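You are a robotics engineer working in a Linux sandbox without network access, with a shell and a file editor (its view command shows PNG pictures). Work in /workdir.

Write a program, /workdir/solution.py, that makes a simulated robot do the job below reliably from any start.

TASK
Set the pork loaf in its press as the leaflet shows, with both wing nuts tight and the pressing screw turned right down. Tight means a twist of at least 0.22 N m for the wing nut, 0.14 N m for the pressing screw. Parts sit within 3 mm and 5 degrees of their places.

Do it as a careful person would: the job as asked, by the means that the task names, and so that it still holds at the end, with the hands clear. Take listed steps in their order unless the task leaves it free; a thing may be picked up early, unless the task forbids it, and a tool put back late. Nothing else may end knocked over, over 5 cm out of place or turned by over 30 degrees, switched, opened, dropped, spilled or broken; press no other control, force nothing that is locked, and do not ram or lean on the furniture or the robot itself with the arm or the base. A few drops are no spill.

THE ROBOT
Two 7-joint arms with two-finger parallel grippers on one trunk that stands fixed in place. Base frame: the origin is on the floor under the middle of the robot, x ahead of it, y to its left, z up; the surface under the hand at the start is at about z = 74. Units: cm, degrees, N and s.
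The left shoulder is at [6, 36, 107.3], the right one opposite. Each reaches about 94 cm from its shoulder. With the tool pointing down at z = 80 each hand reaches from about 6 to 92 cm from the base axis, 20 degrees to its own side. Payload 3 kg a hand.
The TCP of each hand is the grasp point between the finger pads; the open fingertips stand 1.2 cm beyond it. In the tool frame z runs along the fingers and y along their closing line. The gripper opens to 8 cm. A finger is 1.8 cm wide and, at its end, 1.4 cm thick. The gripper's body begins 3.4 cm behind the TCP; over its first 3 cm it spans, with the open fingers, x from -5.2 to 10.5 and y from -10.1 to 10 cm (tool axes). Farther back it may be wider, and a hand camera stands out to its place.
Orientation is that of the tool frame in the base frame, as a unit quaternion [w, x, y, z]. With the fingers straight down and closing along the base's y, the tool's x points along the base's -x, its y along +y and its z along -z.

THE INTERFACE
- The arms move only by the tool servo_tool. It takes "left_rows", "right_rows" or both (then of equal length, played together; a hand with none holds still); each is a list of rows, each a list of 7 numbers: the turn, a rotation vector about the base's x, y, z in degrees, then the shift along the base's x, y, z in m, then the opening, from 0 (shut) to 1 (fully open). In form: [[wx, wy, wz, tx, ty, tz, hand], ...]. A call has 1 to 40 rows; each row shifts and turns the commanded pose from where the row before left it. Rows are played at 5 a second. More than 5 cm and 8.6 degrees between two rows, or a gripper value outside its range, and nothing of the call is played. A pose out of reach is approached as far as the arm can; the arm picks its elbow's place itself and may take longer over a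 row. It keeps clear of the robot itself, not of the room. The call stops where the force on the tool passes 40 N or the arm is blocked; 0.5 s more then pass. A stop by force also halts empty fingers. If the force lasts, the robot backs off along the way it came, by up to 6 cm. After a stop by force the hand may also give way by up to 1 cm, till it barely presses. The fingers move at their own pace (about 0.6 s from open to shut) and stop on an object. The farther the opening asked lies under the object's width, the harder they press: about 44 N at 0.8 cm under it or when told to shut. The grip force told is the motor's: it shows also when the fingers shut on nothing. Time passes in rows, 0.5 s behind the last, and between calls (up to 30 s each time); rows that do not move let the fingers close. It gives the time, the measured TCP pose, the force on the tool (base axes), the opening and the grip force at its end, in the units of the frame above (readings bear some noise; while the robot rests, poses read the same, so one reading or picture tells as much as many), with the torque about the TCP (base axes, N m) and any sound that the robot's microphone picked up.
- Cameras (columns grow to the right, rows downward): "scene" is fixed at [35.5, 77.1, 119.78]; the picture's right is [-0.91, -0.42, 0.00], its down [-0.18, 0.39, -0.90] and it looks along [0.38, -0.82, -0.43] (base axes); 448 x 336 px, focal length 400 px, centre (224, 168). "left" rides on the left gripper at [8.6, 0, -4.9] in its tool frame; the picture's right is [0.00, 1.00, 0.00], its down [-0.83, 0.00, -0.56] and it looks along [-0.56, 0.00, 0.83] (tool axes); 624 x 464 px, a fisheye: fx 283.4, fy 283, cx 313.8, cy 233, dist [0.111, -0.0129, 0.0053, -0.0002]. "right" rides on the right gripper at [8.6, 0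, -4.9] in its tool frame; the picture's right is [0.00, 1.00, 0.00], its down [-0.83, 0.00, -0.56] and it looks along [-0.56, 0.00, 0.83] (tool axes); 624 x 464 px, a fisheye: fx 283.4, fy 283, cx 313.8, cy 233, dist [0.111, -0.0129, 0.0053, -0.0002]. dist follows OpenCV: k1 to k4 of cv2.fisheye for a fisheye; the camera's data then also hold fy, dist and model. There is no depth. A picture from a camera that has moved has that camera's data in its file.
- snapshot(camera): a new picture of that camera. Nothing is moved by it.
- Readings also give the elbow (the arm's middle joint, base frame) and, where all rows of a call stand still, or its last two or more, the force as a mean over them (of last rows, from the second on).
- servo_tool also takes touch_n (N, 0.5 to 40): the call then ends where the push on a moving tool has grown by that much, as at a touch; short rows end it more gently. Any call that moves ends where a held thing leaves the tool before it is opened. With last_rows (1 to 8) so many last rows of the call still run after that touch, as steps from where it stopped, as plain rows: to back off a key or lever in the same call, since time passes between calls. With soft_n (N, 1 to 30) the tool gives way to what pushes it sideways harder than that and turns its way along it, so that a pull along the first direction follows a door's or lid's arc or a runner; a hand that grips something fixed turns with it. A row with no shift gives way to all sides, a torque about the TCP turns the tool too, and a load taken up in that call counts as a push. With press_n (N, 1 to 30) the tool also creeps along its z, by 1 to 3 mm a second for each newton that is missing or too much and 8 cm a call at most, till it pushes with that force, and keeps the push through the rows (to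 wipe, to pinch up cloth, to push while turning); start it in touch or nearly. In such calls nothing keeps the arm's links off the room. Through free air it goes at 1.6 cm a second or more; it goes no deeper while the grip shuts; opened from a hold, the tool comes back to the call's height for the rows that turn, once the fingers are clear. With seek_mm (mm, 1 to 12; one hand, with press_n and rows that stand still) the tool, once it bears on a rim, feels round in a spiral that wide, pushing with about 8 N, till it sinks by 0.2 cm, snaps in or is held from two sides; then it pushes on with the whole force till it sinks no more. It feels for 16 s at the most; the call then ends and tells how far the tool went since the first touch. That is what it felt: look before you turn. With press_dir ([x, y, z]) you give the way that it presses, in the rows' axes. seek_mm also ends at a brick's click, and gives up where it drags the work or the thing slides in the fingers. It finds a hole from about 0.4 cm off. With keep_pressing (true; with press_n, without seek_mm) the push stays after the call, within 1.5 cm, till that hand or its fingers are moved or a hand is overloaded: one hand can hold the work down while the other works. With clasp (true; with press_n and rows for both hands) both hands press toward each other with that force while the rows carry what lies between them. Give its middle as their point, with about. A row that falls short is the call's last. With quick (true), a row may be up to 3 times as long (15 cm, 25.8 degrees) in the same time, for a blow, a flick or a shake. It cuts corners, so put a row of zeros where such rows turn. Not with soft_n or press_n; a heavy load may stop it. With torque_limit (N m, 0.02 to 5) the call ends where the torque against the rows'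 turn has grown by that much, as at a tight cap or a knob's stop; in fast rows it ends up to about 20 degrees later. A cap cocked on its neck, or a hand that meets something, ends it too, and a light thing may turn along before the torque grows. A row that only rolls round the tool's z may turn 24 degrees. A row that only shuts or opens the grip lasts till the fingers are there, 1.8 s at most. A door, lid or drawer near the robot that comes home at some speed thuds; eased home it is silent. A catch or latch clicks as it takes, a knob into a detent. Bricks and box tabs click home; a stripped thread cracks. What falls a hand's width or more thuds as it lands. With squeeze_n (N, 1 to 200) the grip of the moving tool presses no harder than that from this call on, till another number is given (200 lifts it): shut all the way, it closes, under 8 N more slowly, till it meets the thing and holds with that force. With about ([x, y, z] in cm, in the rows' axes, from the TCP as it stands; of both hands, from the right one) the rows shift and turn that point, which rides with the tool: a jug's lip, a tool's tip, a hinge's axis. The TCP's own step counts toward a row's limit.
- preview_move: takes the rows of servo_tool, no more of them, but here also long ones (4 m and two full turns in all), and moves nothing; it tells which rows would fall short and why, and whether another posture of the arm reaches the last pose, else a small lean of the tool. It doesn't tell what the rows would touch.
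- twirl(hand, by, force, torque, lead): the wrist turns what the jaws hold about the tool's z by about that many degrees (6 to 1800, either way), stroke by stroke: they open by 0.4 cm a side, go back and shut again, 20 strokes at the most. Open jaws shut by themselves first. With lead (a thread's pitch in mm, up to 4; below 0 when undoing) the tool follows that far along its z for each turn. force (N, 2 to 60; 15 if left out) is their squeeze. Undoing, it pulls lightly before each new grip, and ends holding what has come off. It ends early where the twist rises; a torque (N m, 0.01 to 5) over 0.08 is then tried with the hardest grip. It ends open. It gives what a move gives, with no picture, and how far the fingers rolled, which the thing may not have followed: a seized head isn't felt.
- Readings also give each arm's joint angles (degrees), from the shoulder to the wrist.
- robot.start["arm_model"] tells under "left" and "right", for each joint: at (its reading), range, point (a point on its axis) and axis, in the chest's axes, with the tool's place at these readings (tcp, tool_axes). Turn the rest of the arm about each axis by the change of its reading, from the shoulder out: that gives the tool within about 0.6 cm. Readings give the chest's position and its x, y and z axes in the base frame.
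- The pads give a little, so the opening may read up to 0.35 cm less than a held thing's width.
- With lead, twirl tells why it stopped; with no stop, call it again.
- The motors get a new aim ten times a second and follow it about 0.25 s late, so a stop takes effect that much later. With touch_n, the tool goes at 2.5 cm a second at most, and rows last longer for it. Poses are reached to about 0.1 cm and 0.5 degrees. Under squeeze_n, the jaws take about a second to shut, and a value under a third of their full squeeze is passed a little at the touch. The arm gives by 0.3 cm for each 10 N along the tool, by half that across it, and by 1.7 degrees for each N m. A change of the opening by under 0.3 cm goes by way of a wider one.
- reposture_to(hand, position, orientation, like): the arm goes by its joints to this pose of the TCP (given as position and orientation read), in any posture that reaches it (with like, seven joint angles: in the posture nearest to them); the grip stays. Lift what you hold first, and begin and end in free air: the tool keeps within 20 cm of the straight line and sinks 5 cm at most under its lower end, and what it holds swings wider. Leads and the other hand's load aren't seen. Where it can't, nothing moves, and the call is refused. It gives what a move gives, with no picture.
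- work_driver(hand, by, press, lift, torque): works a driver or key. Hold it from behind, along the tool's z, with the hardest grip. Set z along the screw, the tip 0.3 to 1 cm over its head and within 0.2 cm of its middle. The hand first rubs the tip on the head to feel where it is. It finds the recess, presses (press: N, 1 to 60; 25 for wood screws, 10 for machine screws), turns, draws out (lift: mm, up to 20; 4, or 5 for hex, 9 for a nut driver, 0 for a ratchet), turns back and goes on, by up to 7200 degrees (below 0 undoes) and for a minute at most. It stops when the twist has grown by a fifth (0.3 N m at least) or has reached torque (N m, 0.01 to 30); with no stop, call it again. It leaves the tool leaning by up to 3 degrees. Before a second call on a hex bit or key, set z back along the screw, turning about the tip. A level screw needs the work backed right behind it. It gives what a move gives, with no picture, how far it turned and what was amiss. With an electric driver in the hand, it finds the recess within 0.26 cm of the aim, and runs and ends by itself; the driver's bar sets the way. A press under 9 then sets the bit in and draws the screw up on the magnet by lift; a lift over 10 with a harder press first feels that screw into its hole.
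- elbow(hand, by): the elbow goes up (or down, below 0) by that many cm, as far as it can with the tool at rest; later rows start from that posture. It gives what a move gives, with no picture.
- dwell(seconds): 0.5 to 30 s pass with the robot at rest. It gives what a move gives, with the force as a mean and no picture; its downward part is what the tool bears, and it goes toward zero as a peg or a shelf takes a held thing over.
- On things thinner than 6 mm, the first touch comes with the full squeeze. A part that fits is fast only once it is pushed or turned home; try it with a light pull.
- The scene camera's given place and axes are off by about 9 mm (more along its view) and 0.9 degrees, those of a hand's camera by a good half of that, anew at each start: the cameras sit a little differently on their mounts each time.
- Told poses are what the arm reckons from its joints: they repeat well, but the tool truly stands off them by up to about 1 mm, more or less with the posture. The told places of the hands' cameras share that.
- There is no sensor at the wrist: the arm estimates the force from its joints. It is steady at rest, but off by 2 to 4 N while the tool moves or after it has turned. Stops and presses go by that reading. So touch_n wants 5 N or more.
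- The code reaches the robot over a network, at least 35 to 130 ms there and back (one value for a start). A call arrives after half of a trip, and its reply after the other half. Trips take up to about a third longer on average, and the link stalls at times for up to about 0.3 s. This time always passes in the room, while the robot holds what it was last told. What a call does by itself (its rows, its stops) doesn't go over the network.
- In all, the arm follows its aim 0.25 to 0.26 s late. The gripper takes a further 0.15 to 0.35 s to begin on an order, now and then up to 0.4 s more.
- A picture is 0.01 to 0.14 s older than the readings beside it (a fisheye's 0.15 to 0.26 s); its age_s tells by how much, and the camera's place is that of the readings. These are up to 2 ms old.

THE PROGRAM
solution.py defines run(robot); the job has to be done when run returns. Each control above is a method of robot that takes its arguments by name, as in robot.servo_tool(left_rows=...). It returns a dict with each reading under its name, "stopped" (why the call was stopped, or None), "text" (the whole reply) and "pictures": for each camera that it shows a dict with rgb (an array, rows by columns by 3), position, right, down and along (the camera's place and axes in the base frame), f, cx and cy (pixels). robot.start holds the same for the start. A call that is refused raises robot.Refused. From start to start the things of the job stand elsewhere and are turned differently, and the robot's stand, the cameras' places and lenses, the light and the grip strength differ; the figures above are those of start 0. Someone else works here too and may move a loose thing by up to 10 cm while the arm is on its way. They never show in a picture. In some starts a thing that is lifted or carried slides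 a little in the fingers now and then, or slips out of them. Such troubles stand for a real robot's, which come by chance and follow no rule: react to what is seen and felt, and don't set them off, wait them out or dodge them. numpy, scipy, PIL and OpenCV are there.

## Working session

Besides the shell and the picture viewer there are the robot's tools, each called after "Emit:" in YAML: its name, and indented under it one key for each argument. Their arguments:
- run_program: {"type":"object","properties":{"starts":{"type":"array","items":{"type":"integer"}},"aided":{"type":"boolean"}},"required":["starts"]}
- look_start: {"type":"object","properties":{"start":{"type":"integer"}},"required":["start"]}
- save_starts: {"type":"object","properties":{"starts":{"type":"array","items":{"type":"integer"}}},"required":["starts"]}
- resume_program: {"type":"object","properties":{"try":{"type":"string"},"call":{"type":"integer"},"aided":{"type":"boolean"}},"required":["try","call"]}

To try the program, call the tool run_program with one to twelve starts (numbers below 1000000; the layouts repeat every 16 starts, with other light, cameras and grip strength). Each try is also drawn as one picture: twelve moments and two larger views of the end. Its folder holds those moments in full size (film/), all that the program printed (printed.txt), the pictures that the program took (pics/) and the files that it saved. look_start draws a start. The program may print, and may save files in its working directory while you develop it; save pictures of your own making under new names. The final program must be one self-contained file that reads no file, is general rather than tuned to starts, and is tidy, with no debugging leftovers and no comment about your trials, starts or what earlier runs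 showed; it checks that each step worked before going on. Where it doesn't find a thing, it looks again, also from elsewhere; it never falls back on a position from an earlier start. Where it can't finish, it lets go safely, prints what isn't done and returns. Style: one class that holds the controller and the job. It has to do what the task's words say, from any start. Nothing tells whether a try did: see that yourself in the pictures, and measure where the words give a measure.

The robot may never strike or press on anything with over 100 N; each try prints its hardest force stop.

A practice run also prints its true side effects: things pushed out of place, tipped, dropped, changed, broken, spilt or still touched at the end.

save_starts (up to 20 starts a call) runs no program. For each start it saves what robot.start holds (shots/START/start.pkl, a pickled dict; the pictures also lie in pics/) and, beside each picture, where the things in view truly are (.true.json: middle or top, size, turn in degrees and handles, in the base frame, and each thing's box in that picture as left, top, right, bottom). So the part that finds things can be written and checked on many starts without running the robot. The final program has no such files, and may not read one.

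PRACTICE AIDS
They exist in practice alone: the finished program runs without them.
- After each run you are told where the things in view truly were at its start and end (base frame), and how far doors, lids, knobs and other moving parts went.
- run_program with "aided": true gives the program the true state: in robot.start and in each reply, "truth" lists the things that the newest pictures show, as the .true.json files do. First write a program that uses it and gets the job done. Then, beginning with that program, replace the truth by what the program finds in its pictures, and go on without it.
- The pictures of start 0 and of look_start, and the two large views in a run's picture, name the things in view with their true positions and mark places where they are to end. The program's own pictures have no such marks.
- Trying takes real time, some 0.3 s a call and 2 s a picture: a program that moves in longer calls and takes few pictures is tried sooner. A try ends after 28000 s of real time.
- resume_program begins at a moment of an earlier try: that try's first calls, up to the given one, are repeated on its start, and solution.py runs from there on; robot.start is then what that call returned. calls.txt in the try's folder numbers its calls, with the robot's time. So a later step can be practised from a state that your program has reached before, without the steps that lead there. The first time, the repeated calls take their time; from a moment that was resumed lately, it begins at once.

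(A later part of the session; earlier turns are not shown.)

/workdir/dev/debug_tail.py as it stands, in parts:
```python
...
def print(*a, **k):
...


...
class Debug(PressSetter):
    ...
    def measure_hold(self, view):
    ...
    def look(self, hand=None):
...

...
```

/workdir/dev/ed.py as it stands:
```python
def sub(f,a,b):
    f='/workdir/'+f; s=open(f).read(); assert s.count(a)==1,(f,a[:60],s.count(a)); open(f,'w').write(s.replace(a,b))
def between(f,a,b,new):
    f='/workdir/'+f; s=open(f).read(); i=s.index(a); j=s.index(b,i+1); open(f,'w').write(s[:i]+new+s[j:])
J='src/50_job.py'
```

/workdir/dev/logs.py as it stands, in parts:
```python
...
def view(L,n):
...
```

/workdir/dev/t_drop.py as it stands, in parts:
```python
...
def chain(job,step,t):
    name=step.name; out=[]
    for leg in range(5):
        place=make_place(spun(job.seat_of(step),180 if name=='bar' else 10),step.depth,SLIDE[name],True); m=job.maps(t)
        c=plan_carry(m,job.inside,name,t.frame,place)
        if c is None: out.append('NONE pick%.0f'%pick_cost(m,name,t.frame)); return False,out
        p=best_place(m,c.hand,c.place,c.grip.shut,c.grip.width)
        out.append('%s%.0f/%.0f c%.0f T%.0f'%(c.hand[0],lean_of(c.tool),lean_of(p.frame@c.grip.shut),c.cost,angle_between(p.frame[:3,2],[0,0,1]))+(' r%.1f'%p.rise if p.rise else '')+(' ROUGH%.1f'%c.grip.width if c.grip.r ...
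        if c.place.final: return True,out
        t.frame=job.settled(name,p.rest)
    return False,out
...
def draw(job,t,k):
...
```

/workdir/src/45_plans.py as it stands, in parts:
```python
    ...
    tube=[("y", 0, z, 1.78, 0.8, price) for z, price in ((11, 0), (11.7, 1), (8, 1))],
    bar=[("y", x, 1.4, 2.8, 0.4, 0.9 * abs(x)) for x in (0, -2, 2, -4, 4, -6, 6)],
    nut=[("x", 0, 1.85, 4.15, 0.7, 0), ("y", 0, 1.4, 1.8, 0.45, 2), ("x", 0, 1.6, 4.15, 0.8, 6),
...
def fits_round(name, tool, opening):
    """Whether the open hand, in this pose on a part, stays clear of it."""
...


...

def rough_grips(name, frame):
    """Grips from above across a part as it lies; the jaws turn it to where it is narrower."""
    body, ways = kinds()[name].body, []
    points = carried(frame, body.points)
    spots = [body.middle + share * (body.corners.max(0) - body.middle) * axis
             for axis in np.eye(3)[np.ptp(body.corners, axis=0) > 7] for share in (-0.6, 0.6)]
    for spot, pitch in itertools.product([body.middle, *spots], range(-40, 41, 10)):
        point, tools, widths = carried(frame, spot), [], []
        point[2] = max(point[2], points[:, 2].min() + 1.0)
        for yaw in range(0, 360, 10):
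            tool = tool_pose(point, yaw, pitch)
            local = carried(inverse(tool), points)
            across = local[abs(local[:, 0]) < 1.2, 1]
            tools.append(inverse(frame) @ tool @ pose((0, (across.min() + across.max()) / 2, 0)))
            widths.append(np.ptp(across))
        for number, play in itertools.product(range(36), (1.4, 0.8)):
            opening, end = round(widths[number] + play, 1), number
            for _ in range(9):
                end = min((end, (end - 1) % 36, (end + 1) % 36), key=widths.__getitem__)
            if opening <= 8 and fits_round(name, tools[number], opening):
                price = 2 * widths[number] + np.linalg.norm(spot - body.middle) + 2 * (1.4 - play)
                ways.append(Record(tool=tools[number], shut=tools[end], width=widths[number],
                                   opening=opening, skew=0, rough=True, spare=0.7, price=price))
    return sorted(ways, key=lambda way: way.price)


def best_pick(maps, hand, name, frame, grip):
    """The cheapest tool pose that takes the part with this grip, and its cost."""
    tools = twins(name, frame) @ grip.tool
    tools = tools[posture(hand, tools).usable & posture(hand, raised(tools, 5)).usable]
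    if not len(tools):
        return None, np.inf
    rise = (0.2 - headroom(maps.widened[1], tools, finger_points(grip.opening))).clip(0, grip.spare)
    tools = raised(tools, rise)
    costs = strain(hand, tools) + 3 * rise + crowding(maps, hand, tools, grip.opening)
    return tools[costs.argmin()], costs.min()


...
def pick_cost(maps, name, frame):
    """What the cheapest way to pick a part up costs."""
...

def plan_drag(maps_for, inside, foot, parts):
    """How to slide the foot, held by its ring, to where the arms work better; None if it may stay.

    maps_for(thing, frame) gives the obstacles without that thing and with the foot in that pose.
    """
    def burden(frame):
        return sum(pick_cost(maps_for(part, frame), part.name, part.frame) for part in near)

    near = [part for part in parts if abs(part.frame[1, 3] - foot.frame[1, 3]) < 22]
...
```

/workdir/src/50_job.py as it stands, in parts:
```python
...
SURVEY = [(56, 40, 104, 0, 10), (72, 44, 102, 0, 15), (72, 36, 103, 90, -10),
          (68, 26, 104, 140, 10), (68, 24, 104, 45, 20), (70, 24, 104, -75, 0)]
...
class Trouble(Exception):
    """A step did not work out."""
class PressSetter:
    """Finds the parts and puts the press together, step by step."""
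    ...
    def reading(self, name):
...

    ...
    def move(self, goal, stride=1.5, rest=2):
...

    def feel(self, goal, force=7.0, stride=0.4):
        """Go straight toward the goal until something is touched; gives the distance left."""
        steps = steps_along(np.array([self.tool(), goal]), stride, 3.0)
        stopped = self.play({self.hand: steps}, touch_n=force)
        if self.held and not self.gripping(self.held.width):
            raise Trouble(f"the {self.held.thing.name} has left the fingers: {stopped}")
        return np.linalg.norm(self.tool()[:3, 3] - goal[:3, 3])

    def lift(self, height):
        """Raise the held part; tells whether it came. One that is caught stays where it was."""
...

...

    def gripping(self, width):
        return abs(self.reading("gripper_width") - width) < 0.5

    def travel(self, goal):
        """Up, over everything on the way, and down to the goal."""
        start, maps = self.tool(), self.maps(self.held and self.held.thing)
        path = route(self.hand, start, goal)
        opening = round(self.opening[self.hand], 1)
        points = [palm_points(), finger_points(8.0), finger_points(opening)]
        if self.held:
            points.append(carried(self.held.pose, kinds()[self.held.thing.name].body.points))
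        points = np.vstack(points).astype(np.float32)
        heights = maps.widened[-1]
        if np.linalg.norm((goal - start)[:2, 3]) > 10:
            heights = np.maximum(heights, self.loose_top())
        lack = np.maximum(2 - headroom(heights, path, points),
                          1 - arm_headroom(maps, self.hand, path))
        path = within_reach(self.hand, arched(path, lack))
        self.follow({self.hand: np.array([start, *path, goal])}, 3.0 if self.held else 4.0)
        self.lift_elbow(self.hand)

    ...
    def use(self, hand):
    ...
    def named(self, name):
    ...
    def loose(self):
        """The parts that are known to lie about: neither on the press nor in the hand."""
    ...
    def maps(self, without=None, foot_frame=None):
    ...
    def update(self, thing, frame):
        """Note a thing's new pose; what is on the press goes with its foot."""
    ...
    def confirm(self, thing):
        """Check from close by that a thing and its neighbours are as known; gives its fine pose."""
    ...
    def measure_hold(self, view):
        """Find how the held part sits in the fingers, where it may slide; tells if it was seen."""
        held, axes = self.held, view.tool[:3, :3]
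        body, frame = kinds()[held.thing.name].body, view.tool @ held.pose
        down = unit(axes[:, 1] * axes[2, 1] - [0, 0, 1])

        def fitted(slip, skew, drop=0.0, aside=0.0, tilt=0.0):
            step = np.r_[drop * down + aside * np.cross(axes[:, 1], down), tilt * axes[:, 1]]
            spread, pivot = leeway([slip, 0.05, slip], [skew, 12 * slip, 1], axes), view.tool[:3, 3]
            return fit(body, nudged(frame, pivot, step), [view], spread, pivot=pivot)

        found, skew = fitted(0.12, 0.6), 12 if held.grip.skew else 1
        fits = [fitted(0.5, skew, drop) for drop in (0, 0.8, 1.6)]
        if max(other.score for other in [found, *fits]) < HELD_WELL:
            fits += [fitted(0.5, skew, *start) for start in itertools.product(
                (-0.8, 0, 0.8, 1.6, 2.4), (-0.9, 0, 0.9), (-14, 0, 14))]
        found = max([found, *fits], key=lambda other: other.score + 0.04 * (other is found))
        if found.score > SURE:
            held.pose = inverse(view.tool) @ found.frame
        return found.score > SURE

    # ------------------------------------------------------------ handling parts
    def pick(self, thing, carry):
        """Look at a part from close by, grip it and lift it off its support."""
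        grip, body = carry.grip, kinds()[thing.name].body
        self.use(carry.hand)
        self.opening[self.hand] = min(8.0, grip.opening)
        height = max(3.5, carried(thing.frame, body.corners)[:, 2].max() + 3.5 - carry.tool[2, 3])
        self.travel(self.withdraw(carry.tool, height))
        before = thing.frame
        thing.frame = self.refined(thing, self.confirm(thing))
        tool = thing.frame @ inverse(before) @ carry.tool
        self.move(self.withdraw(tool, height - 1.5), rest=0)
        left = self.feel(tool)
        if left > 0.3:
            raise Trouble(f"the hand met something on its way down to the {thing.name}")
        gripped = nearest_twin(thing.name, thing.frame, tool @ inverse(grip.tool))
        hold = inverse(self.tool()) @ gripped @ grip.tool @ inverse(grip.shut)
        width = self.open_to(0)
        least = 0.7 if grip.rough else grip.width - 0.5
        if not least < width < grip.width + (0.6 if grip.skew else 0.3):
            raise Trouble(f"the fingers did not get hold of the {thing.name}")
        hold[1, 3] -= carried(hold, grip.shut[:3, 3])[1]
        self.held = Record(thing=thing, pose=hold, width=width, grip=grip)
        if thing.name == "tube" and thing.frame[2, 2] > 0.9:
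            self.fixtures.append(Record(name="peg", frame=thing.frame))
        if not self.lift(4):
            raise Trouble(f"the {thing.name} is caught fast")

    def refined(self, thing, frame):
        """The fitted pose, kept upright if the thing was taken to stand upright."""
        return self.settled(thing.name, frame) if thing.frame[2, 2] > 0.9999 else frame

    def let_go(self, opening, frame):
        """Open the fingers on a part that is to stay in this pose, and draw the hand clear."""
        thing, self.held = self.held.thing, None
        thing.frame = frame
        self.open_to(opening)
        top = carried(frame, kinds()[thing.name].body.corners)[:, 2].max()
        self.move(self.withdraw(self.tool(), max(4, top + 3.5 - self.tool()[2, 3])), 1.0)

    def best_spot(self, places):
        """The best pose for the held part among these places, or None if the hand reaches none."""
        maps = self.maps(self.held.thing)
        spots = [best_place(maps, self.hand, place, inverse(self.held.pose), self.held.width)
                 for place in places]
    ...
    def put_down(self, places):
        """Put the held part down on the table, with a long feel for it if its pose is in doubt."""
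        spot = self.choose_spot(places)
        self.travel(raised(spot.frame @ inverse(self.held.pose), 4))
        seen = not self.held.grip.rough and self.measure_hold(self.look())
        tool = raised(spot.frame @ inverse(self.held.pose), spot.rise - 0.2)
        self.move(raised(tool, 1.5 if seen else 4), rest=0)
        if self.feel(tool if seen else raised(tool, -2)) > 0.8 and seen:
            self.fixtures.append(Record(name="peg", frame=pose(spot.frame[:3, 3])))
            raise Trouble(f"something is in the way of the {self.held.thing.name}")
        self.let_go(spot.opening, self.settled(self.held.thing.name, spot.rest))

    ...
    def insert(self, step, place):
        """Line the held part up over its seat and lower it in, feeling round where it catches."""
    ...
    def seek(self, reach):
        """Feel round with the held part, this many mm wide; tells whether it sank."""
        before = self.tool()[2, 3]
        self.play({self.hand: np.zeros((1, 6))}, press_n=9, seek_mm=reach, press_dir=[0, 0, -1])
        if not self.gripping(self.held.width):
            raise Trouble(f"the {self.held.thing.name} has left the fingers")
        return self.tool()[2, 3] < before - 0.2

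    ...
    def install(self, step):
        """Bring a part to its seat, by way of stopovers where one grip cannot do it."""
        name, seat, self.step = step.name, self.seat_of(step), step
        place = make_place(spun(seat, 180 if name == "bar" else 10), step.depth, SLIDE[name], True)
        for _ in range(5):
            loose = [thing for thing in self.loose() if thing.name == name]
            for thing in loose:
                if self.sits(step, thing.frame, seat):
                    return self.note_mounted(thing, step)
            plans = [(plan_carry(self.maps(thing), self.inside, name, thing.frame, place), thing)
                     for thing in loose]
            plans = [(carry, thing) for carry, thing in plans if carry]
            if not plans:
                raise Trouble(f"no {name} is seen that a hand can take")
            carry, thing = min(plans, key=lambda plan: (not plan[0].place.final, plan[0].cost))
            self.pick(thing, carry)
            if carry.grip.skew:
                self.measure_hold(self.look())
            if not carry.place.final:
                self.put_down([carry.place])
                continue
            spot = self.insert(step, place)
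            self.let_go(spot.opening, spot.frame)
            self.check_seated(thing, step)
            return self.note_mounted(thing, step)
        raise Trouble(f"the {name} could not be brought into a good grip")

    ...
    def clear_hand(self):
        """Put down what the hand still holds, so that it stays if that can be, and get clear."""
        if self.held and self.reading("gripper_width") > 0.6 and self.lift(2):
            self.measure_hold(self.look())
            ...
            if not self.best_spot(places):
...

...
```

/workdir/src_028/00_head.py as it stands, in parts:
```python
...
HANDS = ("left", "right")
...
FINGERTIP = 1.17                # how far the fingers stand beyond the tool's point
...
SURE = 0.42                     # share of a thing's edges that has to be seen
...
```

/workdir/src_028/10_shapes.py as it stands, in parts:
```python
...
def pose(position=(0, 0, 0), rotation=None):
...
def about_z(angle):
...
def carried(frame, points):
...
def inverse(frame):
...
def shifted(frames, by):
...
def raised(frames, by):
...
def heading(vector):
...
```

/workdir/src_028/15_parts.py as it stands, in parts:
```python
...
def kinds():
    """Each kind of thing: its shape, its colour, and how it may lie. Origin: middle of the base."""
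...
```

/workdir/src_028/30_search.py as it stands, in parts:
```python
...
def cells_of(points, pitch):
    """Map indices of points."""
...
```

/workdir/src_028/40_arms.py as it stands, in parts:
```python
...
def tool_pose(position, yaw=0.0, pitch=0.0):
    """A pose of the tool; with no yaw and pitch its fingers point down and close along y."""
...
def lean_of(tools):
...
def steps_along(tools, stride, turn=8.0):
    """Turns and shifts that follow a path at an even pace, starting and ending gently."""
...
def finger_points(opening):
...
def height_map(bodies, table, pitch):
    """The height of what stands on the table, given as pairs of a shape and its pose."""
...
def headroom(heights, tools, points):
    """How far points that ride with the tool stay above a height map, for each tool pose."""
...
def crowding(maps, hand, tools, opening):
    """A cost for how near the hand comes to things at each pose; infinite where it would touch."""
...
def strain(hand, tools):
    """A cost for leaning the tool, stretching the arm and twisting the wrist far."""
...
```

Emit:
run_program:
  starts: [33,37]
  aided: true

```text
start 33: the program ran to its end; ended at 896 s after 388 calls; force stops 1, the hardest at 40 N; side effects: gio mould was dropped, not set down; gio yoke was dropped, not set down; gio loaf was dropped, not set down; picture: runs/030_start33/film.png
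truly, at the start (base frame, cm): press foot middle [75.3, -6.9, 82.0], turned 40.0 degrees; steel mould middle [76.2, 18.2, 79.3], turned -112.0 degrees; wrapped pork loaf middle [86.4, 29.4, 78.7], turned 55.0 degrees; press plunger middle [75.7, 32.9, 76.3], turned 6.0 degrees; cross bar middle [84.1, -32.9, 76.2], turned 41.0 degrees; spacer tube middle [70.0, 11.5, 80.8], turned -90.0 degrees; spacer tube middle [82.0, 11.5, 80.8], turned -90.0 degrees; wing nut middle [67.3, -40.5, 75.9], turned 151.0 degrees; wing nut middle [62.6, -47.4, 75.1], turned 165.0 degrees; pressing screw middle [70.2, -32.5, 77.8], turned 177.0 degrees; bamboo board middle [76.0, 22.0, 75.9], turned -90.0 degrees
truly, at the end (base frame, cm): press foot middle [67.4, -6.7, 82.0], turned 54.0 degrees; steel mould middle [67.4, -6.6, 79.7], turned -120.0 degrees; press plunger middle [67.3, -6.7, 84.5], turned -29.0 degrees; cross bar middle [59.5, -0.1, 82.8], turned 95.0 degrees; spacer tube middle [63.2, -12.4, 81.2], turned -16.0 degrees; spacer tube middle [71.6, -1.1, 81.2], turned 156.0 degrees; wing nut middle [67.3, -40.5, 75.9], turned 151.0 degrees; wing nut middle [62.6, -47.4, 75.1], turned 165.0 degrees; pressing screw middle [70.2, -32.5, 77.8], turned 177.0 degrees
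[54 s2] trouble: forced drop of the mould
[119 s3] trouble: forced drop of the loaf
[185 s4] trouble: forced drop of the plunger
[225 s5] trouble: forced drop of the tube
[280 s6] trouble: forced drop of the tube
[336 s7] trouble: forced drop of the bar
[375 s7] trouble: the arm was stopped: stopped in row 15 (right hand): the force on the tool passed its limit at 40 N (the readings are from after the stop); the commanded pose is now the measured one
[376 s7] trouble: the bar has left the fingers: None
[377 s7] trouble: the bar has left the fingers: None
[378 s7] trouble: the bar has left the fingers: None
[379 s7] trouble: the bar has left the fingers: None
[380 s7] trouble: the bar has left the fingers: None
[381 s7] trouble: the bar has left the fingers: None
[382 s7] trouble: the bar has left the fingers: None
[383 s7] trouble: the bar has left the fingers: None
[388 s7] not done: put the bar in place; put the nut in place; tighten the nut; put the nut in place; tighten the nut; put the screw in place; tighten the screw; move the hands clear

start 37: the program ran to its end; ended at 1132 s after 537 calls; force stops 0; side effects: none; picture: runs/030_start37/film.png
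truly, at the start (base frame, cm): press foot middle [74.1, -2.0, 82.0], turned 40.0 degrees; steel mould middle [57.6, 1.1, 78.5], turned -147.0 degrees; wrapped pork loaf middle [72.8, 39.7, 78.7], turned 90.0 degrees; press plunger middle [84.7, 31.9, 76.1], turned 171.0 degrees; cross bar middle [85.7, -34.1, 75.5], turned -40.0 degrees; spacer tube middle [63.5, 17.3, 80.8], turned -96.0 degrees; spacer tube middle [75.4, 16.1, 80.8], turned -96.0 degrees; wing nut middle [68.8, -34.1, 75.9], turned -121.0 degrees; wing nut middle [73.2, -45.6, 76.0], turned -98.0 degrees; pressing screw middle [58.6, -25.9, 77.0], turned 151.0 degrees; bamboo board middle [70.5, 27.2, 75.9], turned -96.0 degrees; bamboo board middle [71.4, -31.0, 75.7], turned -93.0 degrees; leaflet middle [101.3, 0.0, 87.3], turned -89.0 degrees
truly, at the end (base frame, cm): press foot middle [68.3, -3.1, 82.0], turned 49.0 degrees; steel mould middle [68.4, -3.1, 79.7], turned -37.0 degrees; press plunger middle [68.4, -3.0, 84.5], turned 70.0 degrees; cross bar middle [85.7, -34.1, 75.5], turned -40.0 degrees; spacer tube middle [63.8, -8.4, 81.2], turned -106.0 degrees; spacer tube middle [63.2, 10.0, 74.8], turned -96.0 degrees; wing nut middle [68.8, -34.1, 75.9], turned -121.0 degrees; wing nut middle [73.2, -45.6, 76.0], turned -98.0 degrees; pressing screw middle [58.6, -25.9, 77.0], turned 151.0 degrees
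[36 s1] trouble: things near the foot are not where they were
[80 s2] trouble: forced drop of the mould
[134 s3] trouble: forced drop of the loaf
[168 s3] trouble: the arm was stopped: stopped in row 15 (left hand): the held thing left the tool; the commanded pose is now the measured one
[233 s4] trouble: forced drop of the plunger
[268 s5] trouble: forced drop of the tube
[320 s6] trouble: forced drop of the tube
[346 s6] trouble: no tube is seen that a hand can take
[372 s6] trouble: no tube is seen that a hand can take
[399 s6] trouble: no tube is seen that a hand can take
[426 s6] trouble: no tube is seen that a hand can take
[452 s6] trouble: no tube is seen that a hand can take
[478 s6] trouble: no tube is seen that a hand can take
[505 s6] trouble: no tube is seen that a hand can take
[532 s6] trouble: no tube is seen that a hand can take
[537 s6] not done: put the tube in place; put the bar in place; put the nut in place; tighten the nut; put the nut in place; tighten the nut; put the screw in place; tighten the screw; move the hands clear
```

```bash
cd /workdir; grep -v "^      fit\|STROKE\|play {'touch\|  aim\|elbow [lr]\|picked" runs/030_start33/log.txt | sed 's/boa[^]]*\]//g; s/lea\[[^]]*\]//; s/ peg[^]]*\]//g; s/ rac[^]]*\]//' | cut -c1-210 | sed -n 3,75p
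```

```text
[40 t88]    shut r p[75.41 -6.79 76.64] F[ 1.6 -2.4 -1.1] Tz0.25 w7.01 G40
[44 t96] == stage 2 install mould
[44 t96]  pick mould left cost 0.0 lean 0 grip [0.  0.  7.3] 5.76 skew 0  final True
[50 t112]    shut l p[76.19 18.17 82.03] F[ 0.9 -0.4 -1. ] Tz-0.11 w5.65 G40
[54 t121]    shut l p[70.46  1.74 99.26] F[ 0.3 -0.1  1.1] Tz0.16 w0.00 G28
[54 t121] DROPPED mould 7/18 l p[70.46  1.74 99.26] F[ 0.3 -0.1  1.1] Tz0.16 w0.00
trouble: forced drop of the mould
[82 t162] survey v17 18s table 74.00    foo[67.5 -6.7 82. ] bar[ 84.2 -32.8  76.2]T10 loa[86.3 29.4 78.7] tub[82.  11.5 80.8] tub[70.  11.5 80.8] nut[ 62.6 -47.4  75.1] nut[ 67.4 -40.4  75.9] scr[ 70.3 -32.4  7
[82 t162]   TRUTH [([72.0, 3.8, 79.4], [5.8, 5.7, 9.0])] foot [[67.5, -6.8, 82.0]]
[82 t162]  pick mould right cost 13.7 lean 5 grip [0.  0.  8.2] 5.76 skew 0  final False
[87 t191]    shut r p[71.99  2.26 82.78] F[-0.8 -1.4 -0.5] Tz0.00 w5.65 G40
[92 t202]    letgo mould part [60.97  0.94 74.08] seat [61.  1. 74.] r p[60.96  1.08 82.23] F[-0.5  0.7 -1.1] Tz0.04 w5.65
[94 t206]  pick mould left cost 0.0 lean 0 grip [0.  0.  7.3] 5.76 skew 0  final True
[100 t222]    shut l p[60.95  0.89 81.32] F[ 0.7  0.8 -1.5] Tz-0.20 w5.77 G40
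[107 t234]    letgo mould part [67.59 -6.76 75.31] seat [67.53 -6.84 75.18] l p[67.55 -6.84 82.51] F[-1.4  1.9 -3. ] Tz-0.24 w5.77
[110 t238] == stage 3 install loaf
[110 t238]  pick loaf left cost 2.3 lean 10 grip [0. 0. 7.] 4.84 skew 0  final True
[115 t249]    shut l p[86.49 29.42 81.79] F[-0.8  1.5  0. ] Tz-0.13 w4.70 G40
[119 t259]    shut l p[69.16 -3.72 99.01] F[ 1.3 -0.9  2. ] Tz0.15 w0.00 G31
[119 t259] DROPPED loaf 13/19 l p[69.16 -3.72 99.01] F[ 1.3 -0.9  2. ] Tz0.15 w0.00
trouble: forced drop of the loaf
[145 t299] survey v38 23s table 74.00    foo[67.5 -6.7 82. ] bar[ 84.2 -32.8  76.2]T10 loa[72.   3.7 77.1]T78 tub[82.  11.5 80.8] tub[70.  11.5 80.8] nut[ 62.6 -47.4  75.1] nut[ 67.3 -40.4  75.9] scr[ 70.3 -32.
[145 t299]   TRUTH [([72.0, 3.6, 77.0], [4.8, 4.8, 7.8])] foot [[67.5, -6.8, 82.0]]
[145 t299]  pick loaf left cost 35.0 lean 20 grip [-0.31  0.03  6.1 ] 6.003900212135662 skew 0 ROUGH final False
[151 t344]    shut l p[70.28  4.94 77.81] F[0.4 0.9 0.8] Tz0.09 w5.34 G40
[155 t357]    letgo loaf part [ 60.46 -19.06  74.56] seat [ 60.5 -19.   74. ] l p[ 60.41 -19.12  80.95] F[-0.2  1.4  1.7] Tz-0.01 w5.27
[157 t361]  pick loaf right cost 1.4 lean 0 grip [0. 0. 7.] 4.84 skew 0  final True
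[164 t381]    shut r p[ 60.8  -19.77  80.99] F[0.9 1.4 0.7] Tz-0.12 w4.74 G40
[172 t397]    letgo loaf part [67.6  -6.71 78.71] seat [67.61 -6.7  75.24] r p[67.64 -6.74 85.69] F[-1.5  0.2 -2. ] Tz0.00 w4.74
[175 t401] == stage 4 install plunger
[175 t401]  pick plunger left cost 0.0 lean 0 grip [0.   0.   2.75] 1.8 skew 0  final True
[181 t415]    shut l p[75.8  32.85 77.62] F[0.  0.4 1.5] Tz0.16 w1.72 G40
[185 t426]    shut l p[67.54 -6.71 90.  ] F[ 0.9 -0.4 -0.7] Tz0.00 w0.00 G29
[185 t426] DROPPED plunger 16/19 l p[67.54 -6.71 90.  ] F[ 0.9 -0.4 -0.7] Tz0.00 w0.00
trouble: forced drop of the plunger
[215 t469] survey v58 19s table 74.00    foo[67.5 -6.6 82. ] bar[ 84.2 -32.8  76.2]T9 tub[82.  11.5 80.8] tub[70.  11.5 80.8] nut[ 62.6 -47.4  75.1] nut[ 67.4 -40.4  75.9] scr[ 70.3 -32.4  77.8] plu[67.4 -6.8 8
[215 t469]   TRUTH [([67.4, -6.9, 84.5], [5.0, 5.0, 3.0])] foot [[67.5, -6.8, 82.0]]
[215 t469] == stage 5 install tube
[215 t469]  pick tube left cost 0.3 lean 0 grip [ 0.  0. 11.] 1.78 skew 0  final True
[221 t501]    shut l p[70.09 11.44 85.83] F[-2.1  0.6  2.8] Tz-0.04 w1.63 G40
[225 t510]    shut l p[65.69 -4.15 99.48] F[ 1.9  0.3 -1.3] Tz-0.26 w0.00 G29
[225 t510] DROPPED tube 5/12 l p[65.69 -4.15 99.48] F[ 1.9  0.3 -1.3] Tz-0.26 w0.00
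trouble: forced drop of the tube
[251 t548] survey v73 23s table 74.00    foo[67.5 -6.7 82. ] bar[ 84.2 -32.8  76.3]T10 tub[82.  11.5 80.8] tub[66.6 -0.9 81.4] nut[ 62.6 -47.4  75.1] nut[ 67.4 -40.4  75.9] scr[ 70.3 -32.4  77.8]
[251 t548]   TRUTH [([66.6, -0.9, 81.2], [1.8, 1.8, 12.0]), ([82.0, 11.5, 80.8], [1.8, 1.8, 12.0])] foot [[67.5, -6.8, 82.0]]
[251 t548]  pick tube right cost 0.3 lean 0 grip [ 0.  0. 11.] 1.78 skew 0  final True
[256 t578]    shut r p[66.62 -0.91 86.15] F[-0.5 -1.3  0.9] Tz-0.05 w1.70 G40
[264 t595]    play {'press_n': 9, 'seek_mm': 3, 'press_dir': [0, 0, -1]} r p[ 63.49 -12.4   99.34] F[ 0.8  0.4 -0.5] Tz-0.06 w1.70 stopped in row 1 (right hand): it sank and bears again, or is held from two sid
[266 t604]    play {'press_n': 9, 'seek_mm': 3, 'press_dir': [0, 0, -1]} r p[ 63.29 -12.49  91.03] F[-0.3  0.1 -1.4] Tz-0.02 w1.69  
[267 t606]    letgo tube part [ 63.71 -12.12  76.16] seat [ 63.46 -12.15  75.22] r p[ 63.31 -12.41  87.02] F[0.  1.7 0.4] Tz0.11 w1.68
[270 t610] == stage 6 install tube
[270 t610]  pick tube left cost 2.5 lean 10 grip [ 0.  0. 11.] 1.78 skew 0  final True
[276 t625]    shut l p[82.02 11.47 85.73] F[-1.1  0.3  0. ] Tz0.17 w1.75 G40
[280 t633]    shut l p[ 72.71   0.18 103.83] F[ 1.4 -0.7  0.3] Tz-0.06 w0.00 G28
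[280 t633] DROPPED tube 6/10 l p[ 72.71   0.18 103.83] F[ 1.4 -0.7  0.3] Tz-0.06 w0.00
trouble: forced drop of the tube
[308 t674] survey v92 24s table 74.00    foo[67.5 -6.7 82. ] bar[ 84.2 -32.8  76.2]T9 tub[74.4  2.3 80. ] nut[ 62.6 -47.4  75.1] nut[ 67.3 -40.4  75.9] scr[ 70.3 -32.4  77.8]
[308 t674]   TRUTH [([63.4, -12.4, 81.2], [1.8, 1.8, 12.0]), ([74.4, 2.3, 80.0], [1.8, 1.8, 12.0])] foot [[67.5, -6.8, 82.0]]
[308 t674]  pick tube left cost 0.9 lean 0 grip [ 0.  0. 11.] 1.78 skew 0  final True
[314 t712]    shut l p[74.34  2.37 84.99] F[ 0.  -0.4  0.1] Tz0.12 w1.75 G40
[322 t738]    play {'press_n': 9, 'seek_mm': 3, 'press_dir': [0, 0, -1]} l p[71.52 -1.13 91.  ] F[0.6 0.7 0.7] Tz0.01 w1.75  
[323 t740]    letgo tube part [71.75 -1.37 76.19] seat [71.66 -1.19 75.16] l p[71.57 -1.13 87.05] F[1.9 0.1 1. ] Tz0.09 w1.75
[326 t744] == stage 7 install bar
[326 t744]  pick bar right cost 1.0 lean 9 grip [0.  0.  1.4] 2.8 skew 0  final True
[332 t759]    shut r p[ 84.1  -32.77  76.94] F[ 0.7 -1.5  2.1] Tz0.12 w2.76 G40
[336 t769]    shut r p[67.86 -9.82 93.52] F[ 0.4  1.4 -1.5] Tz0.06 w0.00 G31
[336 t769] DROPPED bar 10/16 r p[67.86 -9.82 93.52] F[ 0.4  1.4 -1.5] Tz0.06 w0.00
trouble: forced drop of the bar
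[368 t813] survey v111 26s table 74.00    foo[67.5 -6.7 82. ] bar[ 72.7 -14.2  75.2]T3 nut[ 62.6 -47.4  75.1] nut[ 67.3 -40.4  75.9] scr[ 70.3 -32.4  77.8]
[368 t813]   TRUTH [([72.7, -14.3, 75.2], [17.6, 2.8, 1.2])] foot [[67.5, -6.8, 82.0]]
[368 t813]  pick bar right cost 30.4 lean 4 grip [ 5.27 -0.    0.78] 4.97467377476589 skew 0 ROUGH final False
[373 t852]    shut r p[ 69.39 -18.29  76.52] F[ 4.8 -3.3 -0.9] Tz-0.71 w3.42 G39
[375 t860]    play {} r p[59.41  0.96 89.57] F[-0.8 -0.7  3.8] Tz-0.08 w2.77 stopped in row 15 (right hand): the force on the tool passed its limit at 40 N (the readings are from after th 
```

View /workdir/runs/030_start33/film.png

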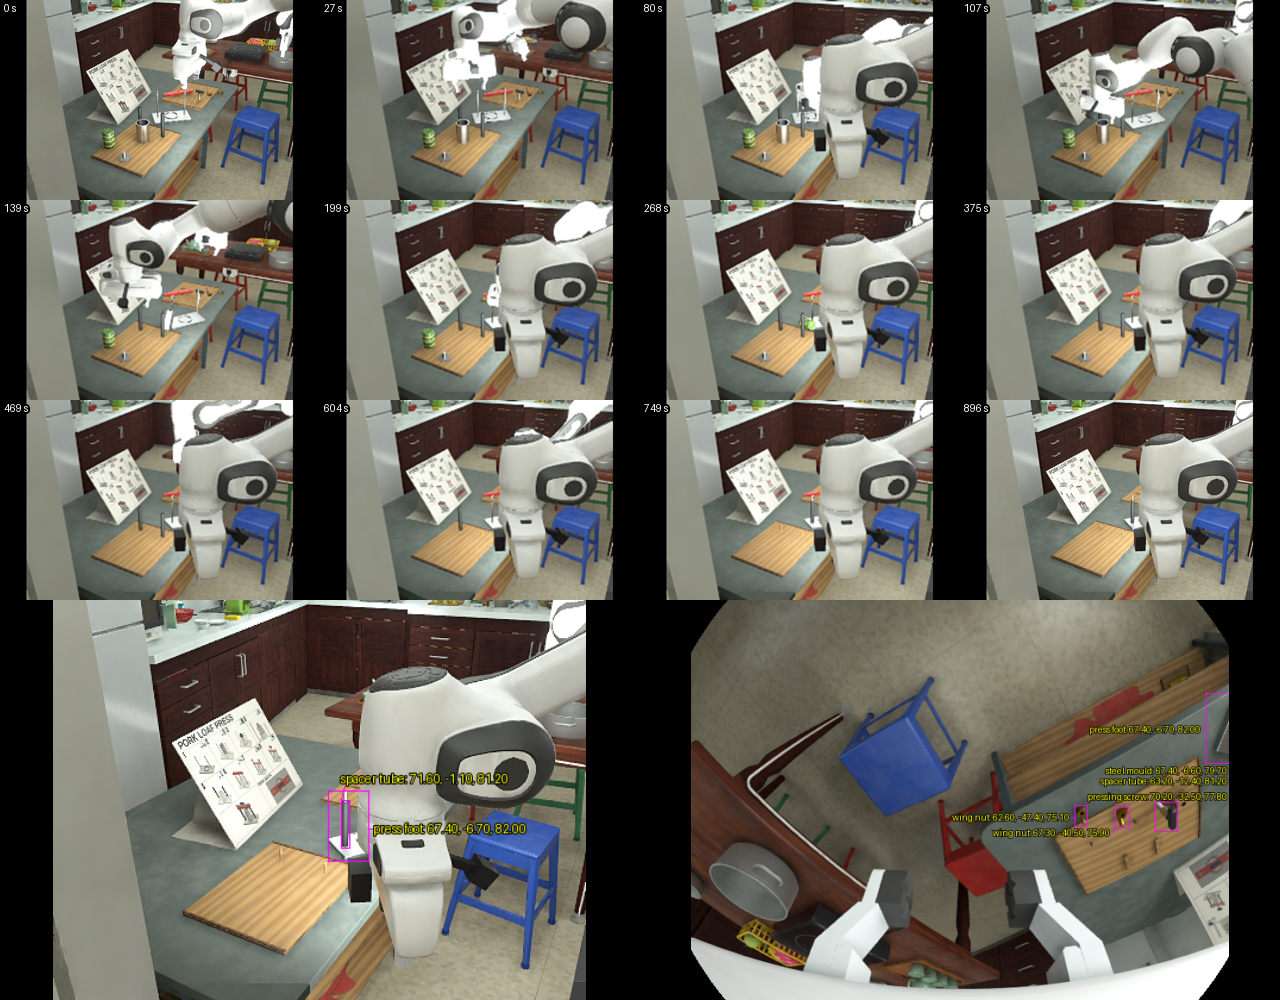

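```bash
cd /workdir && grep -v "^      fit\|STROKE\|play {'touch\|  aim\|elbow [lr]\|picked\|  shut\|TRUTH\|MISS\|TEXT" runs/030_start37/log.txt | sed 's/boa[^]]*\]//g; s/lea\[[^]]*\]//; s/ peg[^]]*\]//g; s/ rac[^]]*\]//; s/ nut[^]]*\]//g; s/ scr[^]]*\]//; s/ bar\[[^]]*\]//; s/F\[.*//' | cut -c1-170 | sed -n 6,50p; cat > dev/t_case.py <<'E'
"""t_case.py RUN SURVEY: plan for the step's part from the state after survey number SURVEY (state before the next)"""
from t_drop import *
import zlib,base64,t_drop
def load(run,n):
    L=pickle.load(open(glob.glob(f'/workdir/runs/{run}*/log.pkl')[0],'rb')); job=PressSetter(Record(start={}))
    vars(job).update(pickle.loads(zlib.decompress(base64.b85decode(L['surveys'][n][1])))); return job
if __name__=='__main__':
    job=load(sys.argv[1],int(sys.argv[2])); t=[t for t in job.loose() if t.name==job.step.name][-1]
    print(t.frame); draw(job,t,0); t0=time.time(); print(chain(job,job.step,t),time.time()-t0)
E
cd dev; OMP_NUM_THREADS=1 python3 t_case.py 030_start37 -1
```

```text
[70 t133]  pick mould left cost 0.0 lean 0 grip [0.  0.  7.3] 5.76 skew 0  final True
[80 t160] DROPPED mould 11/17 l p[67.57 -2.93 92.82] 
trouble: forced drop of the mould
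[107 t199] survey v31 22s table 73.89    foo[68.4 -3.2 81.9]T9 loa[72.7 39.7 78.6] tub[75.4 16.1 80.7] tub[63.5 17.3 80.7] plu[84.7 32.  75.9]T15 mou[65.1 -2.6 80.1]T14
[107 t199]  pick mould right cost 1.2 lean 14 grip [0.  0.  7.3] 5.76 skew 0  final True
[120 t254]    play {'press_n': 9, 'seek_mm': 3, 'press_dir': [0, 0, -1]} r p[68.52 -3.31 82.52] 
[121 t256]    letgo mould part [68.45 -3.1  75.24] seat [68.37 -3.2  75.15] r p[68.5  -3.31 82.51] 
[124 t260] == stage 3 install loaf
[124 t260]  pick loaf left cost 1.3 lean 0 grip [0. 0. 7.] 4.84 skew 0  final True
[134 t283] DROPPED loaf 6/20 l p[70.86 21.64 94.13] 
trouble: forced drop of the loaf
[160 t319] survey v50 17s table 73.89    foo[68.4 -3.2 81.9]T8 loa[70.9 24.  78.6] tub[75.4 16.1 80.7] tub[63.5 17.3 80.7] plu[84.7 32.  76. ]T15
[160 t319]  pick loaf left cost 1.4 lean 0 grip [0. 0. 7.] 4.84 skew 0  final True
[168 t357]    play {} l p[68.43 -2.3  98.24] 
trouble: the arm was stopped: stopped in row 15 (left hand): the held thing left the tool; the commanded pose is now the measured one
[194 t393] survey v65 18s table 73.89    foo[68.4 -3.2 81.9]T8 loa[62.3 13.3 77.4]T86 tub[75.4 16.1 80.7] tub[63.4 17.4 80.7] plu[84.7 32.  75.9]T15
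[194 t393]  pick loaf left cost 20.0 lean 39 grip [0. 0. 6.] 4.84 skew 0  final False
[206 t454]    letgo loaf part [64.41 25.57 75.39] seat [64.5  25.5  74.69] l p[64.49 25.45 81.47] 
[208 t457]  pick loaf left cost 1.3 lean 0 grip [0. 0. 7.] 4.84 skew 0  final True
[221 t481]    letgo loaf part [68.47 -2.97 78.72] seat [68.39 -2.98 75.14] l p[68.46 -2.96 85.64] 
[224 t485] == stage 4 install plunger
[224 t485]  pick plunger left cost 2.5 lean 5 grip [0.   0.   2.75] 1.8 skew 0  final True
[233 t504] DROPPED plunger 18/19 l p[68.37 -3.27 89.79] 
trouble: forced drop of the plunger
[258 t541] survey v86 19s table 73.89    foo[68.4 -3.2 81.9]T9 tub[75.4 16.1 80.7] tub[63.5 17.4 80.7] plu[68.5 -3.  84.4]
[258 t541] == stage 5 install tube
[258 t541]  pick tube left cost 0.3 lean 0 grip [ 0.  0. 11.] 1.78 skew 0  final True
[268 t580] DROPPED tube 5/13 l p[68.56  1.52 98.86] 
trouble: forced drop of the tube
[294 t617] survey v101 22s table 73.89    foo[68.4 -3.2 81.9]T8 tub[69.5  3.1 81.1] tub[63.4 17.4 80.7]
[294 t617]  pick tube left cost 0.3 lean 0 grip [ 0.  0. 11.] 1.78 skew 0  final True
[308 t670]    letgo tube part [63.85 -8.29 76.12] seat [63.8  -8.36 75.02] l p[63.79 -8.39 87.06] 
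[311 t673] == stage 6 install tube
[311 t673]  pick tube left cost 1.1 lean 0 grip [ 0.   0.  11.7] 1.78 skew 0  final True
[320 t689] DROPPED tube 7/11 l p[ 72.56   2.35 104.55] 
trouble: forced drop of the tube
[346 t726] survey v120 23s table 73.89    foo[68.4 -3.2 81.9]T7 tub[63.2 10.  74.8]T90
trouble: no tube is seen that a hand can take
[372 t792] survey v134 4s table 73.89    foo[68.4 -3.2 81.9]T9 tub[63.1 10.  74.8]T90
trouble: no tube is seen that a hand can take
[399 t845] survey v148 5s table 73.89    foo[68.4 -3.1 81.9]T8 tub[63.2 10.  74.8]T90
trouble: no tube is seen that a hand can take
[426 t898] survey v162 4s table 73.89    foo[68.4 -3.2 81.9]T7 tub[63.2 10.  74.8]T90
trouble: no tube is seen that a hand can take
[452 t949] survey v176 3s table 73.89    foo[68.4 -3.2 81.9]T9 tub[63.1 10.  74.8]T90
[[ 0.1  -0.02  1.   57.2 ]
 [ 0.98 -0.15 -0.1  10.58]
 [ 0.15  0.99  0.   74.75]
 [ 0.    0.    0.    1.  ]]
(False, ['NONE pick50']) 13.777214288711548
```

View /workdir/dev/v/a.png

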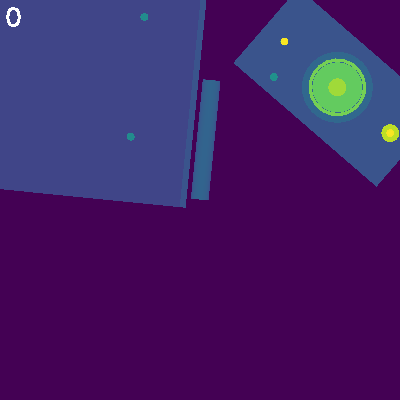

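```bash
cd /workdir && python3 - <<'E'
import sys; sys.path.insert(0,'dev')
from ed import *
P='src/45_plans.py'
sub(P,'for x in (0, -2, 2, -4, 4, -6, 6)]','for x in (0, -2, 2, -4, 4)]')
between(P,'def rough_grips','def best_pick','''def long_axis(name):
    return np.eye(3)[np.ptp(kinds()[name].body.corners, axis=0).argmax()]


def spots_on(name, frame, shares):
    """Points along a part, at these shares of the way from its middle to its ends."""
    body = kinds()[name].body
    half = long_axis(name) * np.ptp(body.corners, axis=0) / 2
    return carried(frame, body.middle + np.outer(shares if half.max() > 2.5 else [0], half))


def rough_grips(name, frame):
    """Grips from above across a part as it lies; the jaws turn it to where it is narrower."""
    points, ways = carried(frame, kinds()[name].body.points), []
    spots = spots_on(name, frame, np.array([0, -1, 1]) * (0.35 if name == "bar" else 0.6))
    for spot, pitch in itertools.product(spots, range(-40, 41, 10)):
        point, tools, widths = [*spot[:2], max(spot[2], points[:, 2].min() + 1)], [], []
        top = points[np.linalg.norm((points - spot)[:, :2], axis=1) < 3, 2].max()
        spare = np.clip(top - 0.45 - point[2] + FINGERTIP, 0.7, 1.6)
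        for yaw in range(0, 360, 10):
            tool = tool_pose(point, yaw, pitch)
            local = carried(inverse(tool), points)
            across = local[abs(local[:, 0]) < 1.2, 1]
            tools.append(inverse(frame) @ tool @ pose((0, (across.min() + across.max()) / 2, 0)))
            widths.append(np.ptp(across))
        for number, play in itertools.product(range(36), (1.4, 0.8)):
            opening, end = round(widths[number] + play, 1), number
            for _ in range(9):
                end = min((end, (end - 1) % 36, (end + 1) % 36), key=widths.__getitem__)
            if opening <= 8 and fits_round(name, tools[number], opening):
                price = 2 * widths[number] + np.linalg.norm(spot - spots[0]) + 2 * (1.4 - play)
                ways.append(Record(tool=tools[number], shut=tools[end], width=widths[number],
                                   opening=opening, skew=0, rough=True, spare=spare, price=price))
    return sorted(ways, key=lambda way: way.price)


''')
sub(P,'''def plan_drag(maps_for''','''def plan_shove(maps, inside, name, frame):
    """How to draw a part into the open with the shut fingertips pressed on it, or None."""
    body, axis = kinds()[name].body, frame[:3, :3] @ long_axis(name)
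    tools = np.array([tool_pose(spot, heading(axis) + yaw, pitch)
                      for spot in spots_on(name, frame, (0, -0.4, 0.4, -0.75, 0.75))
                      for yaw in range(0, 360, 15) for pitch in range(-20, 21, 10)])
    tools[:, :2, 3] -= FINGERTIP * tools[:, :2, 2]
    tools = raised(tools, -headroom(height_map([(body, frame)], 0, 0.2), tools, finger_points(0)))
    prices = [(price, hand, number) for hand in HANDS for number, price in enumerate(
        crowding(maps, hand, tools, 0) + strain(hand, tools)) if price < np.inf]
    rolls = name in ("mould", "loaf", "tube")
    ground, best = ndimage.minimum_filter(maps.widened[0], 5), None
    for turn, length in itertools.product(range(0, 360, 180 if rolls else 30), (3, 6, 9, 12)):
        shifts = np.outer(np.arange(0, length + 0.1, 0.5), about_z(heading(axis) + turn)[:, 0])
        path = shifted([frame] * len(shifts), shifts)
        if (headroom(ground, path, body.points).min() < -0.4
                or inside[cells_of(carried(path[-1], body.points), 0.5)].min() < 1):
            continue
        for price, hand, number in sorted(prices)[:60]:
            if np.isfinite(crowding(maps, hand, shifted([tools[number]] * len(shifts), shifts),
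                                    0)).all():
                cost = price + pick_cost(maps, name, path[-1]) - 0.2 * length
                if not best or cost < best.cost:
                    best = Record(cost=cost, hand=hand, tool=tools[number], shift=shifts[-1])
                break
    return best


def plan_drag(maps_for''')
# job
sub(J,'''        lack = np.maximum(2 - headroom(heights, path, points),
''','''        margin = 2 + (self.held.doubt if self.held else 0)
        lack = np.maximum(margin - headroom(heights, path, points),
''')
sub(J,'''        if found.score > SURE:
            held.pose = inverse(view.tool) @ found.frame
        return found.score > SURE
''','''        held.doubt = 0 if found.score > SURE else 1.5 * body.radius
        if not held.doubt:
            held.pose = inverse(view.tool) @ found.frame
        return not held.doubt
''')
sub(J,'''        """Find how the held part sits in the fingers, where it may slide; tells if it was seen."""
''','''        """Find how the held part sits in the fingers, where it may slide; tells if it was seen.

        If it is not seen, it may have swung down; doubt is how much lower it may then hang.
        """
''')
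sub(J,'12 if held.grip.skew else 1','12 if held.grip.skew or held.grip.rough else 1')
sub(J,'''        left = self.feel(tool)
        if left > 0.3:
''','''        if self.feel(raised(tool, -0.2 * grip.rough)) > 0.3 + 0.2 * grip.rough:
''')
sub(J,'Record(thing=thing, pose=hold, width=width, grip=grip)','Record(thing=thing, pose=hold, width=width, grip=grip, doubt=0)')
sub(J,'''        if not self.lift(4):
            raise Trouble(f"the {thing.name} is caught fast")
''','''        if not self.lift(4):
            raise Trouble(f"the {thing.name} is caught fast")
        if grip.skew or grip.rough:
            self.measure_hold(self.look())

    def shove(self, thing):
        """Draw a part that no grip reaches into the open, with the fingertips pressed on it."""
        shove = plan_shove(self.maps(thing), self.inside, thing.name, thing.frame)
        if shove:
            self.use(shove.hand)
            self.opening[self.hand] = 0.0
            self.travel(raised(shove.tool, 4))
            self.confirm(thing)
            if 0.2 < self.feel(raised(shove.tool, -0.9)) < 1.5:
                start = raised(self.tool(), -0.45)
                path = np.array([self.tool(), start, shifted(start, shove.shift)])
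                self.play({self.hand: steps_along(path, 0.4)}, rest=1)
            self.move(raised(self.tool(), 4), 1.0)
''')
sub(J,'''            if carry.grip.skew:
                self.measure_hold(self.look())
''','')
sub(J,'''            if not plans:
                raise Trouble(f"no {name} is seen that a hand can take")
''','''            if not plans:
                for thing in loose[:1]:
                    self.shove(thing)
                raise Trouble(f"no {name} was seen that a hand could take")
''')
between(J,'''        self.travel(raised(spot.frame @ inverse(self.held.pose), 4))
''','''            self.fixtures.append(Record(name="peg", frame=pose(spot''','''        self.travel(raised(spot.frame @ inverse(self.held.pose), 4 + self.held.doubt))
        seen = self.measure_hold(self.look()) and not self.held.grip.rough
        tool = raised(spot.frame @ inverse(self.held.pose), spot.rise - 0.2)
        self.move(raised(tool, 1.5) if seen else shifted(tool, [0, 0, max(
            4, self.tool()[2, 3] - tool[2, 3])]), rest=0)
        if self.feel(tool if seen else raised(tool, -2)) > 0.8 and seen:
''')
sub(J,'''        self.move(raised(tool, 1.5) if seen else shifted(tool, [0, 0, max(
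            4, self.tool()[2, 3] - tool[2, 3])]), rest=0)
''','''        self.move(raised(tool, 1.5 if seen else self.tool()[2, 3] - tool[2, 3]), rest=0)
''')
between(J,'''        if self.held and self.reading("gripper_width") > 0.6 and self.lift(2):''','''            self.measure_hold(self.look())
            name, maps''','''        if self.held:
            self.held.width = self.reading("gripper_width")
        if self.held and self.held.width > 0.6 and self.lift(2):
''')
sub(J,'''        stopped = self.play({self.hand: steps}, touch_n=force)
        if self.held and not self.gripping(self.held.width):
            raise Trouble(f"the {self.held.thing.name} has left the fingers: {stopped}")
''','''        self.play({self.hand: steps}, touch_n=force)
        self.check_grip()
''')
sub(J,'''        if not self.gripping(self.held.width):
            raise Trouble(f"the {self.held.thing.name} has left the fingers")
''','''        self.check_grip()
''')
between(J,'    def gripping(self','    def travel','''    def check_grip(self):
        """Make sure that what is held is still there; in a rough grip it may settle."""
        if self.held:
            width = self.reading("gripper_width")
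            if width < (0.7 if self.held.grip.rough else self.held.width - 0.5):
                raise Trouble(f"the {self.held.thing.name} has slipped from the fingers")

''')
E
grep -n "gripping" src/*.py dev/debug_tail.py; cat >> dev/t_drop.py <<'E'
E
python3 - <<'E'
import sys; sys.path.insert(0,'/workdir/dev')
from ed import *
f='dev/t_drop.py'
sub(f,"        if c is None: out.append('NONE pick%.0f'%pick_cost(m,name,t.frame)); return False,out\n","""        if c is None:
            t0=time.time(); s=plan_shove(m,job.inside,name,t.frame)
            if not s: out.append('NONE pick%.0f'%pick_cost(m,name,t.frame)); return False,out
            out.append('SHOVE %s%.0f %s c%.0f %.0fs'%(s.hand[0],lean_of(s.tool),s.shift[:2].round(),s.cost,time.time()-t0)); t.frame=shifted(t.frame,s.shift); continue
""")
sub('dev/t_case.py',"print(t.frame);","print(t.frame[:3,3]);")
E
cat > /tmp/c33.py <<'E'
import sys; sys.path.insert(0,'/workdir/dev')
from t_case import *
job=load('030_start33',-1); t=job.named('bar')[0]; job.held=None
L=pickle.load(open('/workdir/runs/030_start33/log.pkl','rb')); t.frame=[f for f in L['fits'] if f['name']=='bar'][-1]['frame']; print(t.frame[:3,3]); draw(job,t,0); print(chain(job,job.step,t))
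E
cd dev; (OMP_NUM_THREADS=1 python3 t_case.py 030_start37 -1; OMP_NUM_THREADS=1 python3 /tmp/c33.py) > /tmp/p0.txt 2>&1 & cd /workdir/dev; ONLY="2 7 8 11" OMP_NUM_THREADS=1 timeout 500 python3 t_drop.py nut 16 0 121; wait; cat /tmp/p0.txt
```

```text
2 [63.3 -8.7 75.4] 24s NONE pick50
7 [67.5 -7.  75.4] 43s SHOVE r20 [11. -5.] c10 8s > r0/0 c33 T90 r0.6 w1.5 > r40/50 c12 T0 w4.2
8 [64.3 -1.2 75.4] 43s SHOVE r20 [-6. 10.] c8 9s > r0/0 c37 T90 r0.6 w1.5 > r40/50 c12 T0 w4.2
11 [ 61.1 -11.1  75.4] 109s SHOVE r10 [-6.  1.] c51 3s > SHOVE r10 [12. -2.] c49 3s > SHOVE r10 [11.  5.] c8 5s > r1/30 c34 T90 r0.9 w4.2 > l30/60 c13 T0 w4.2
nut 3 of 16
[57.2  10.58 74.75]
(True, ['l31/60 c30 T180 ROUGH2.5', 'l0/0 c0 T0 r0.8 w1.8']) 22.840311527252197
[ 72.77 -14.27  74.66]
(True, ['r2/7 c33 T0 r1.0 ROUGH6.0', 'r0/0 c1 T0 w2.8'])
```

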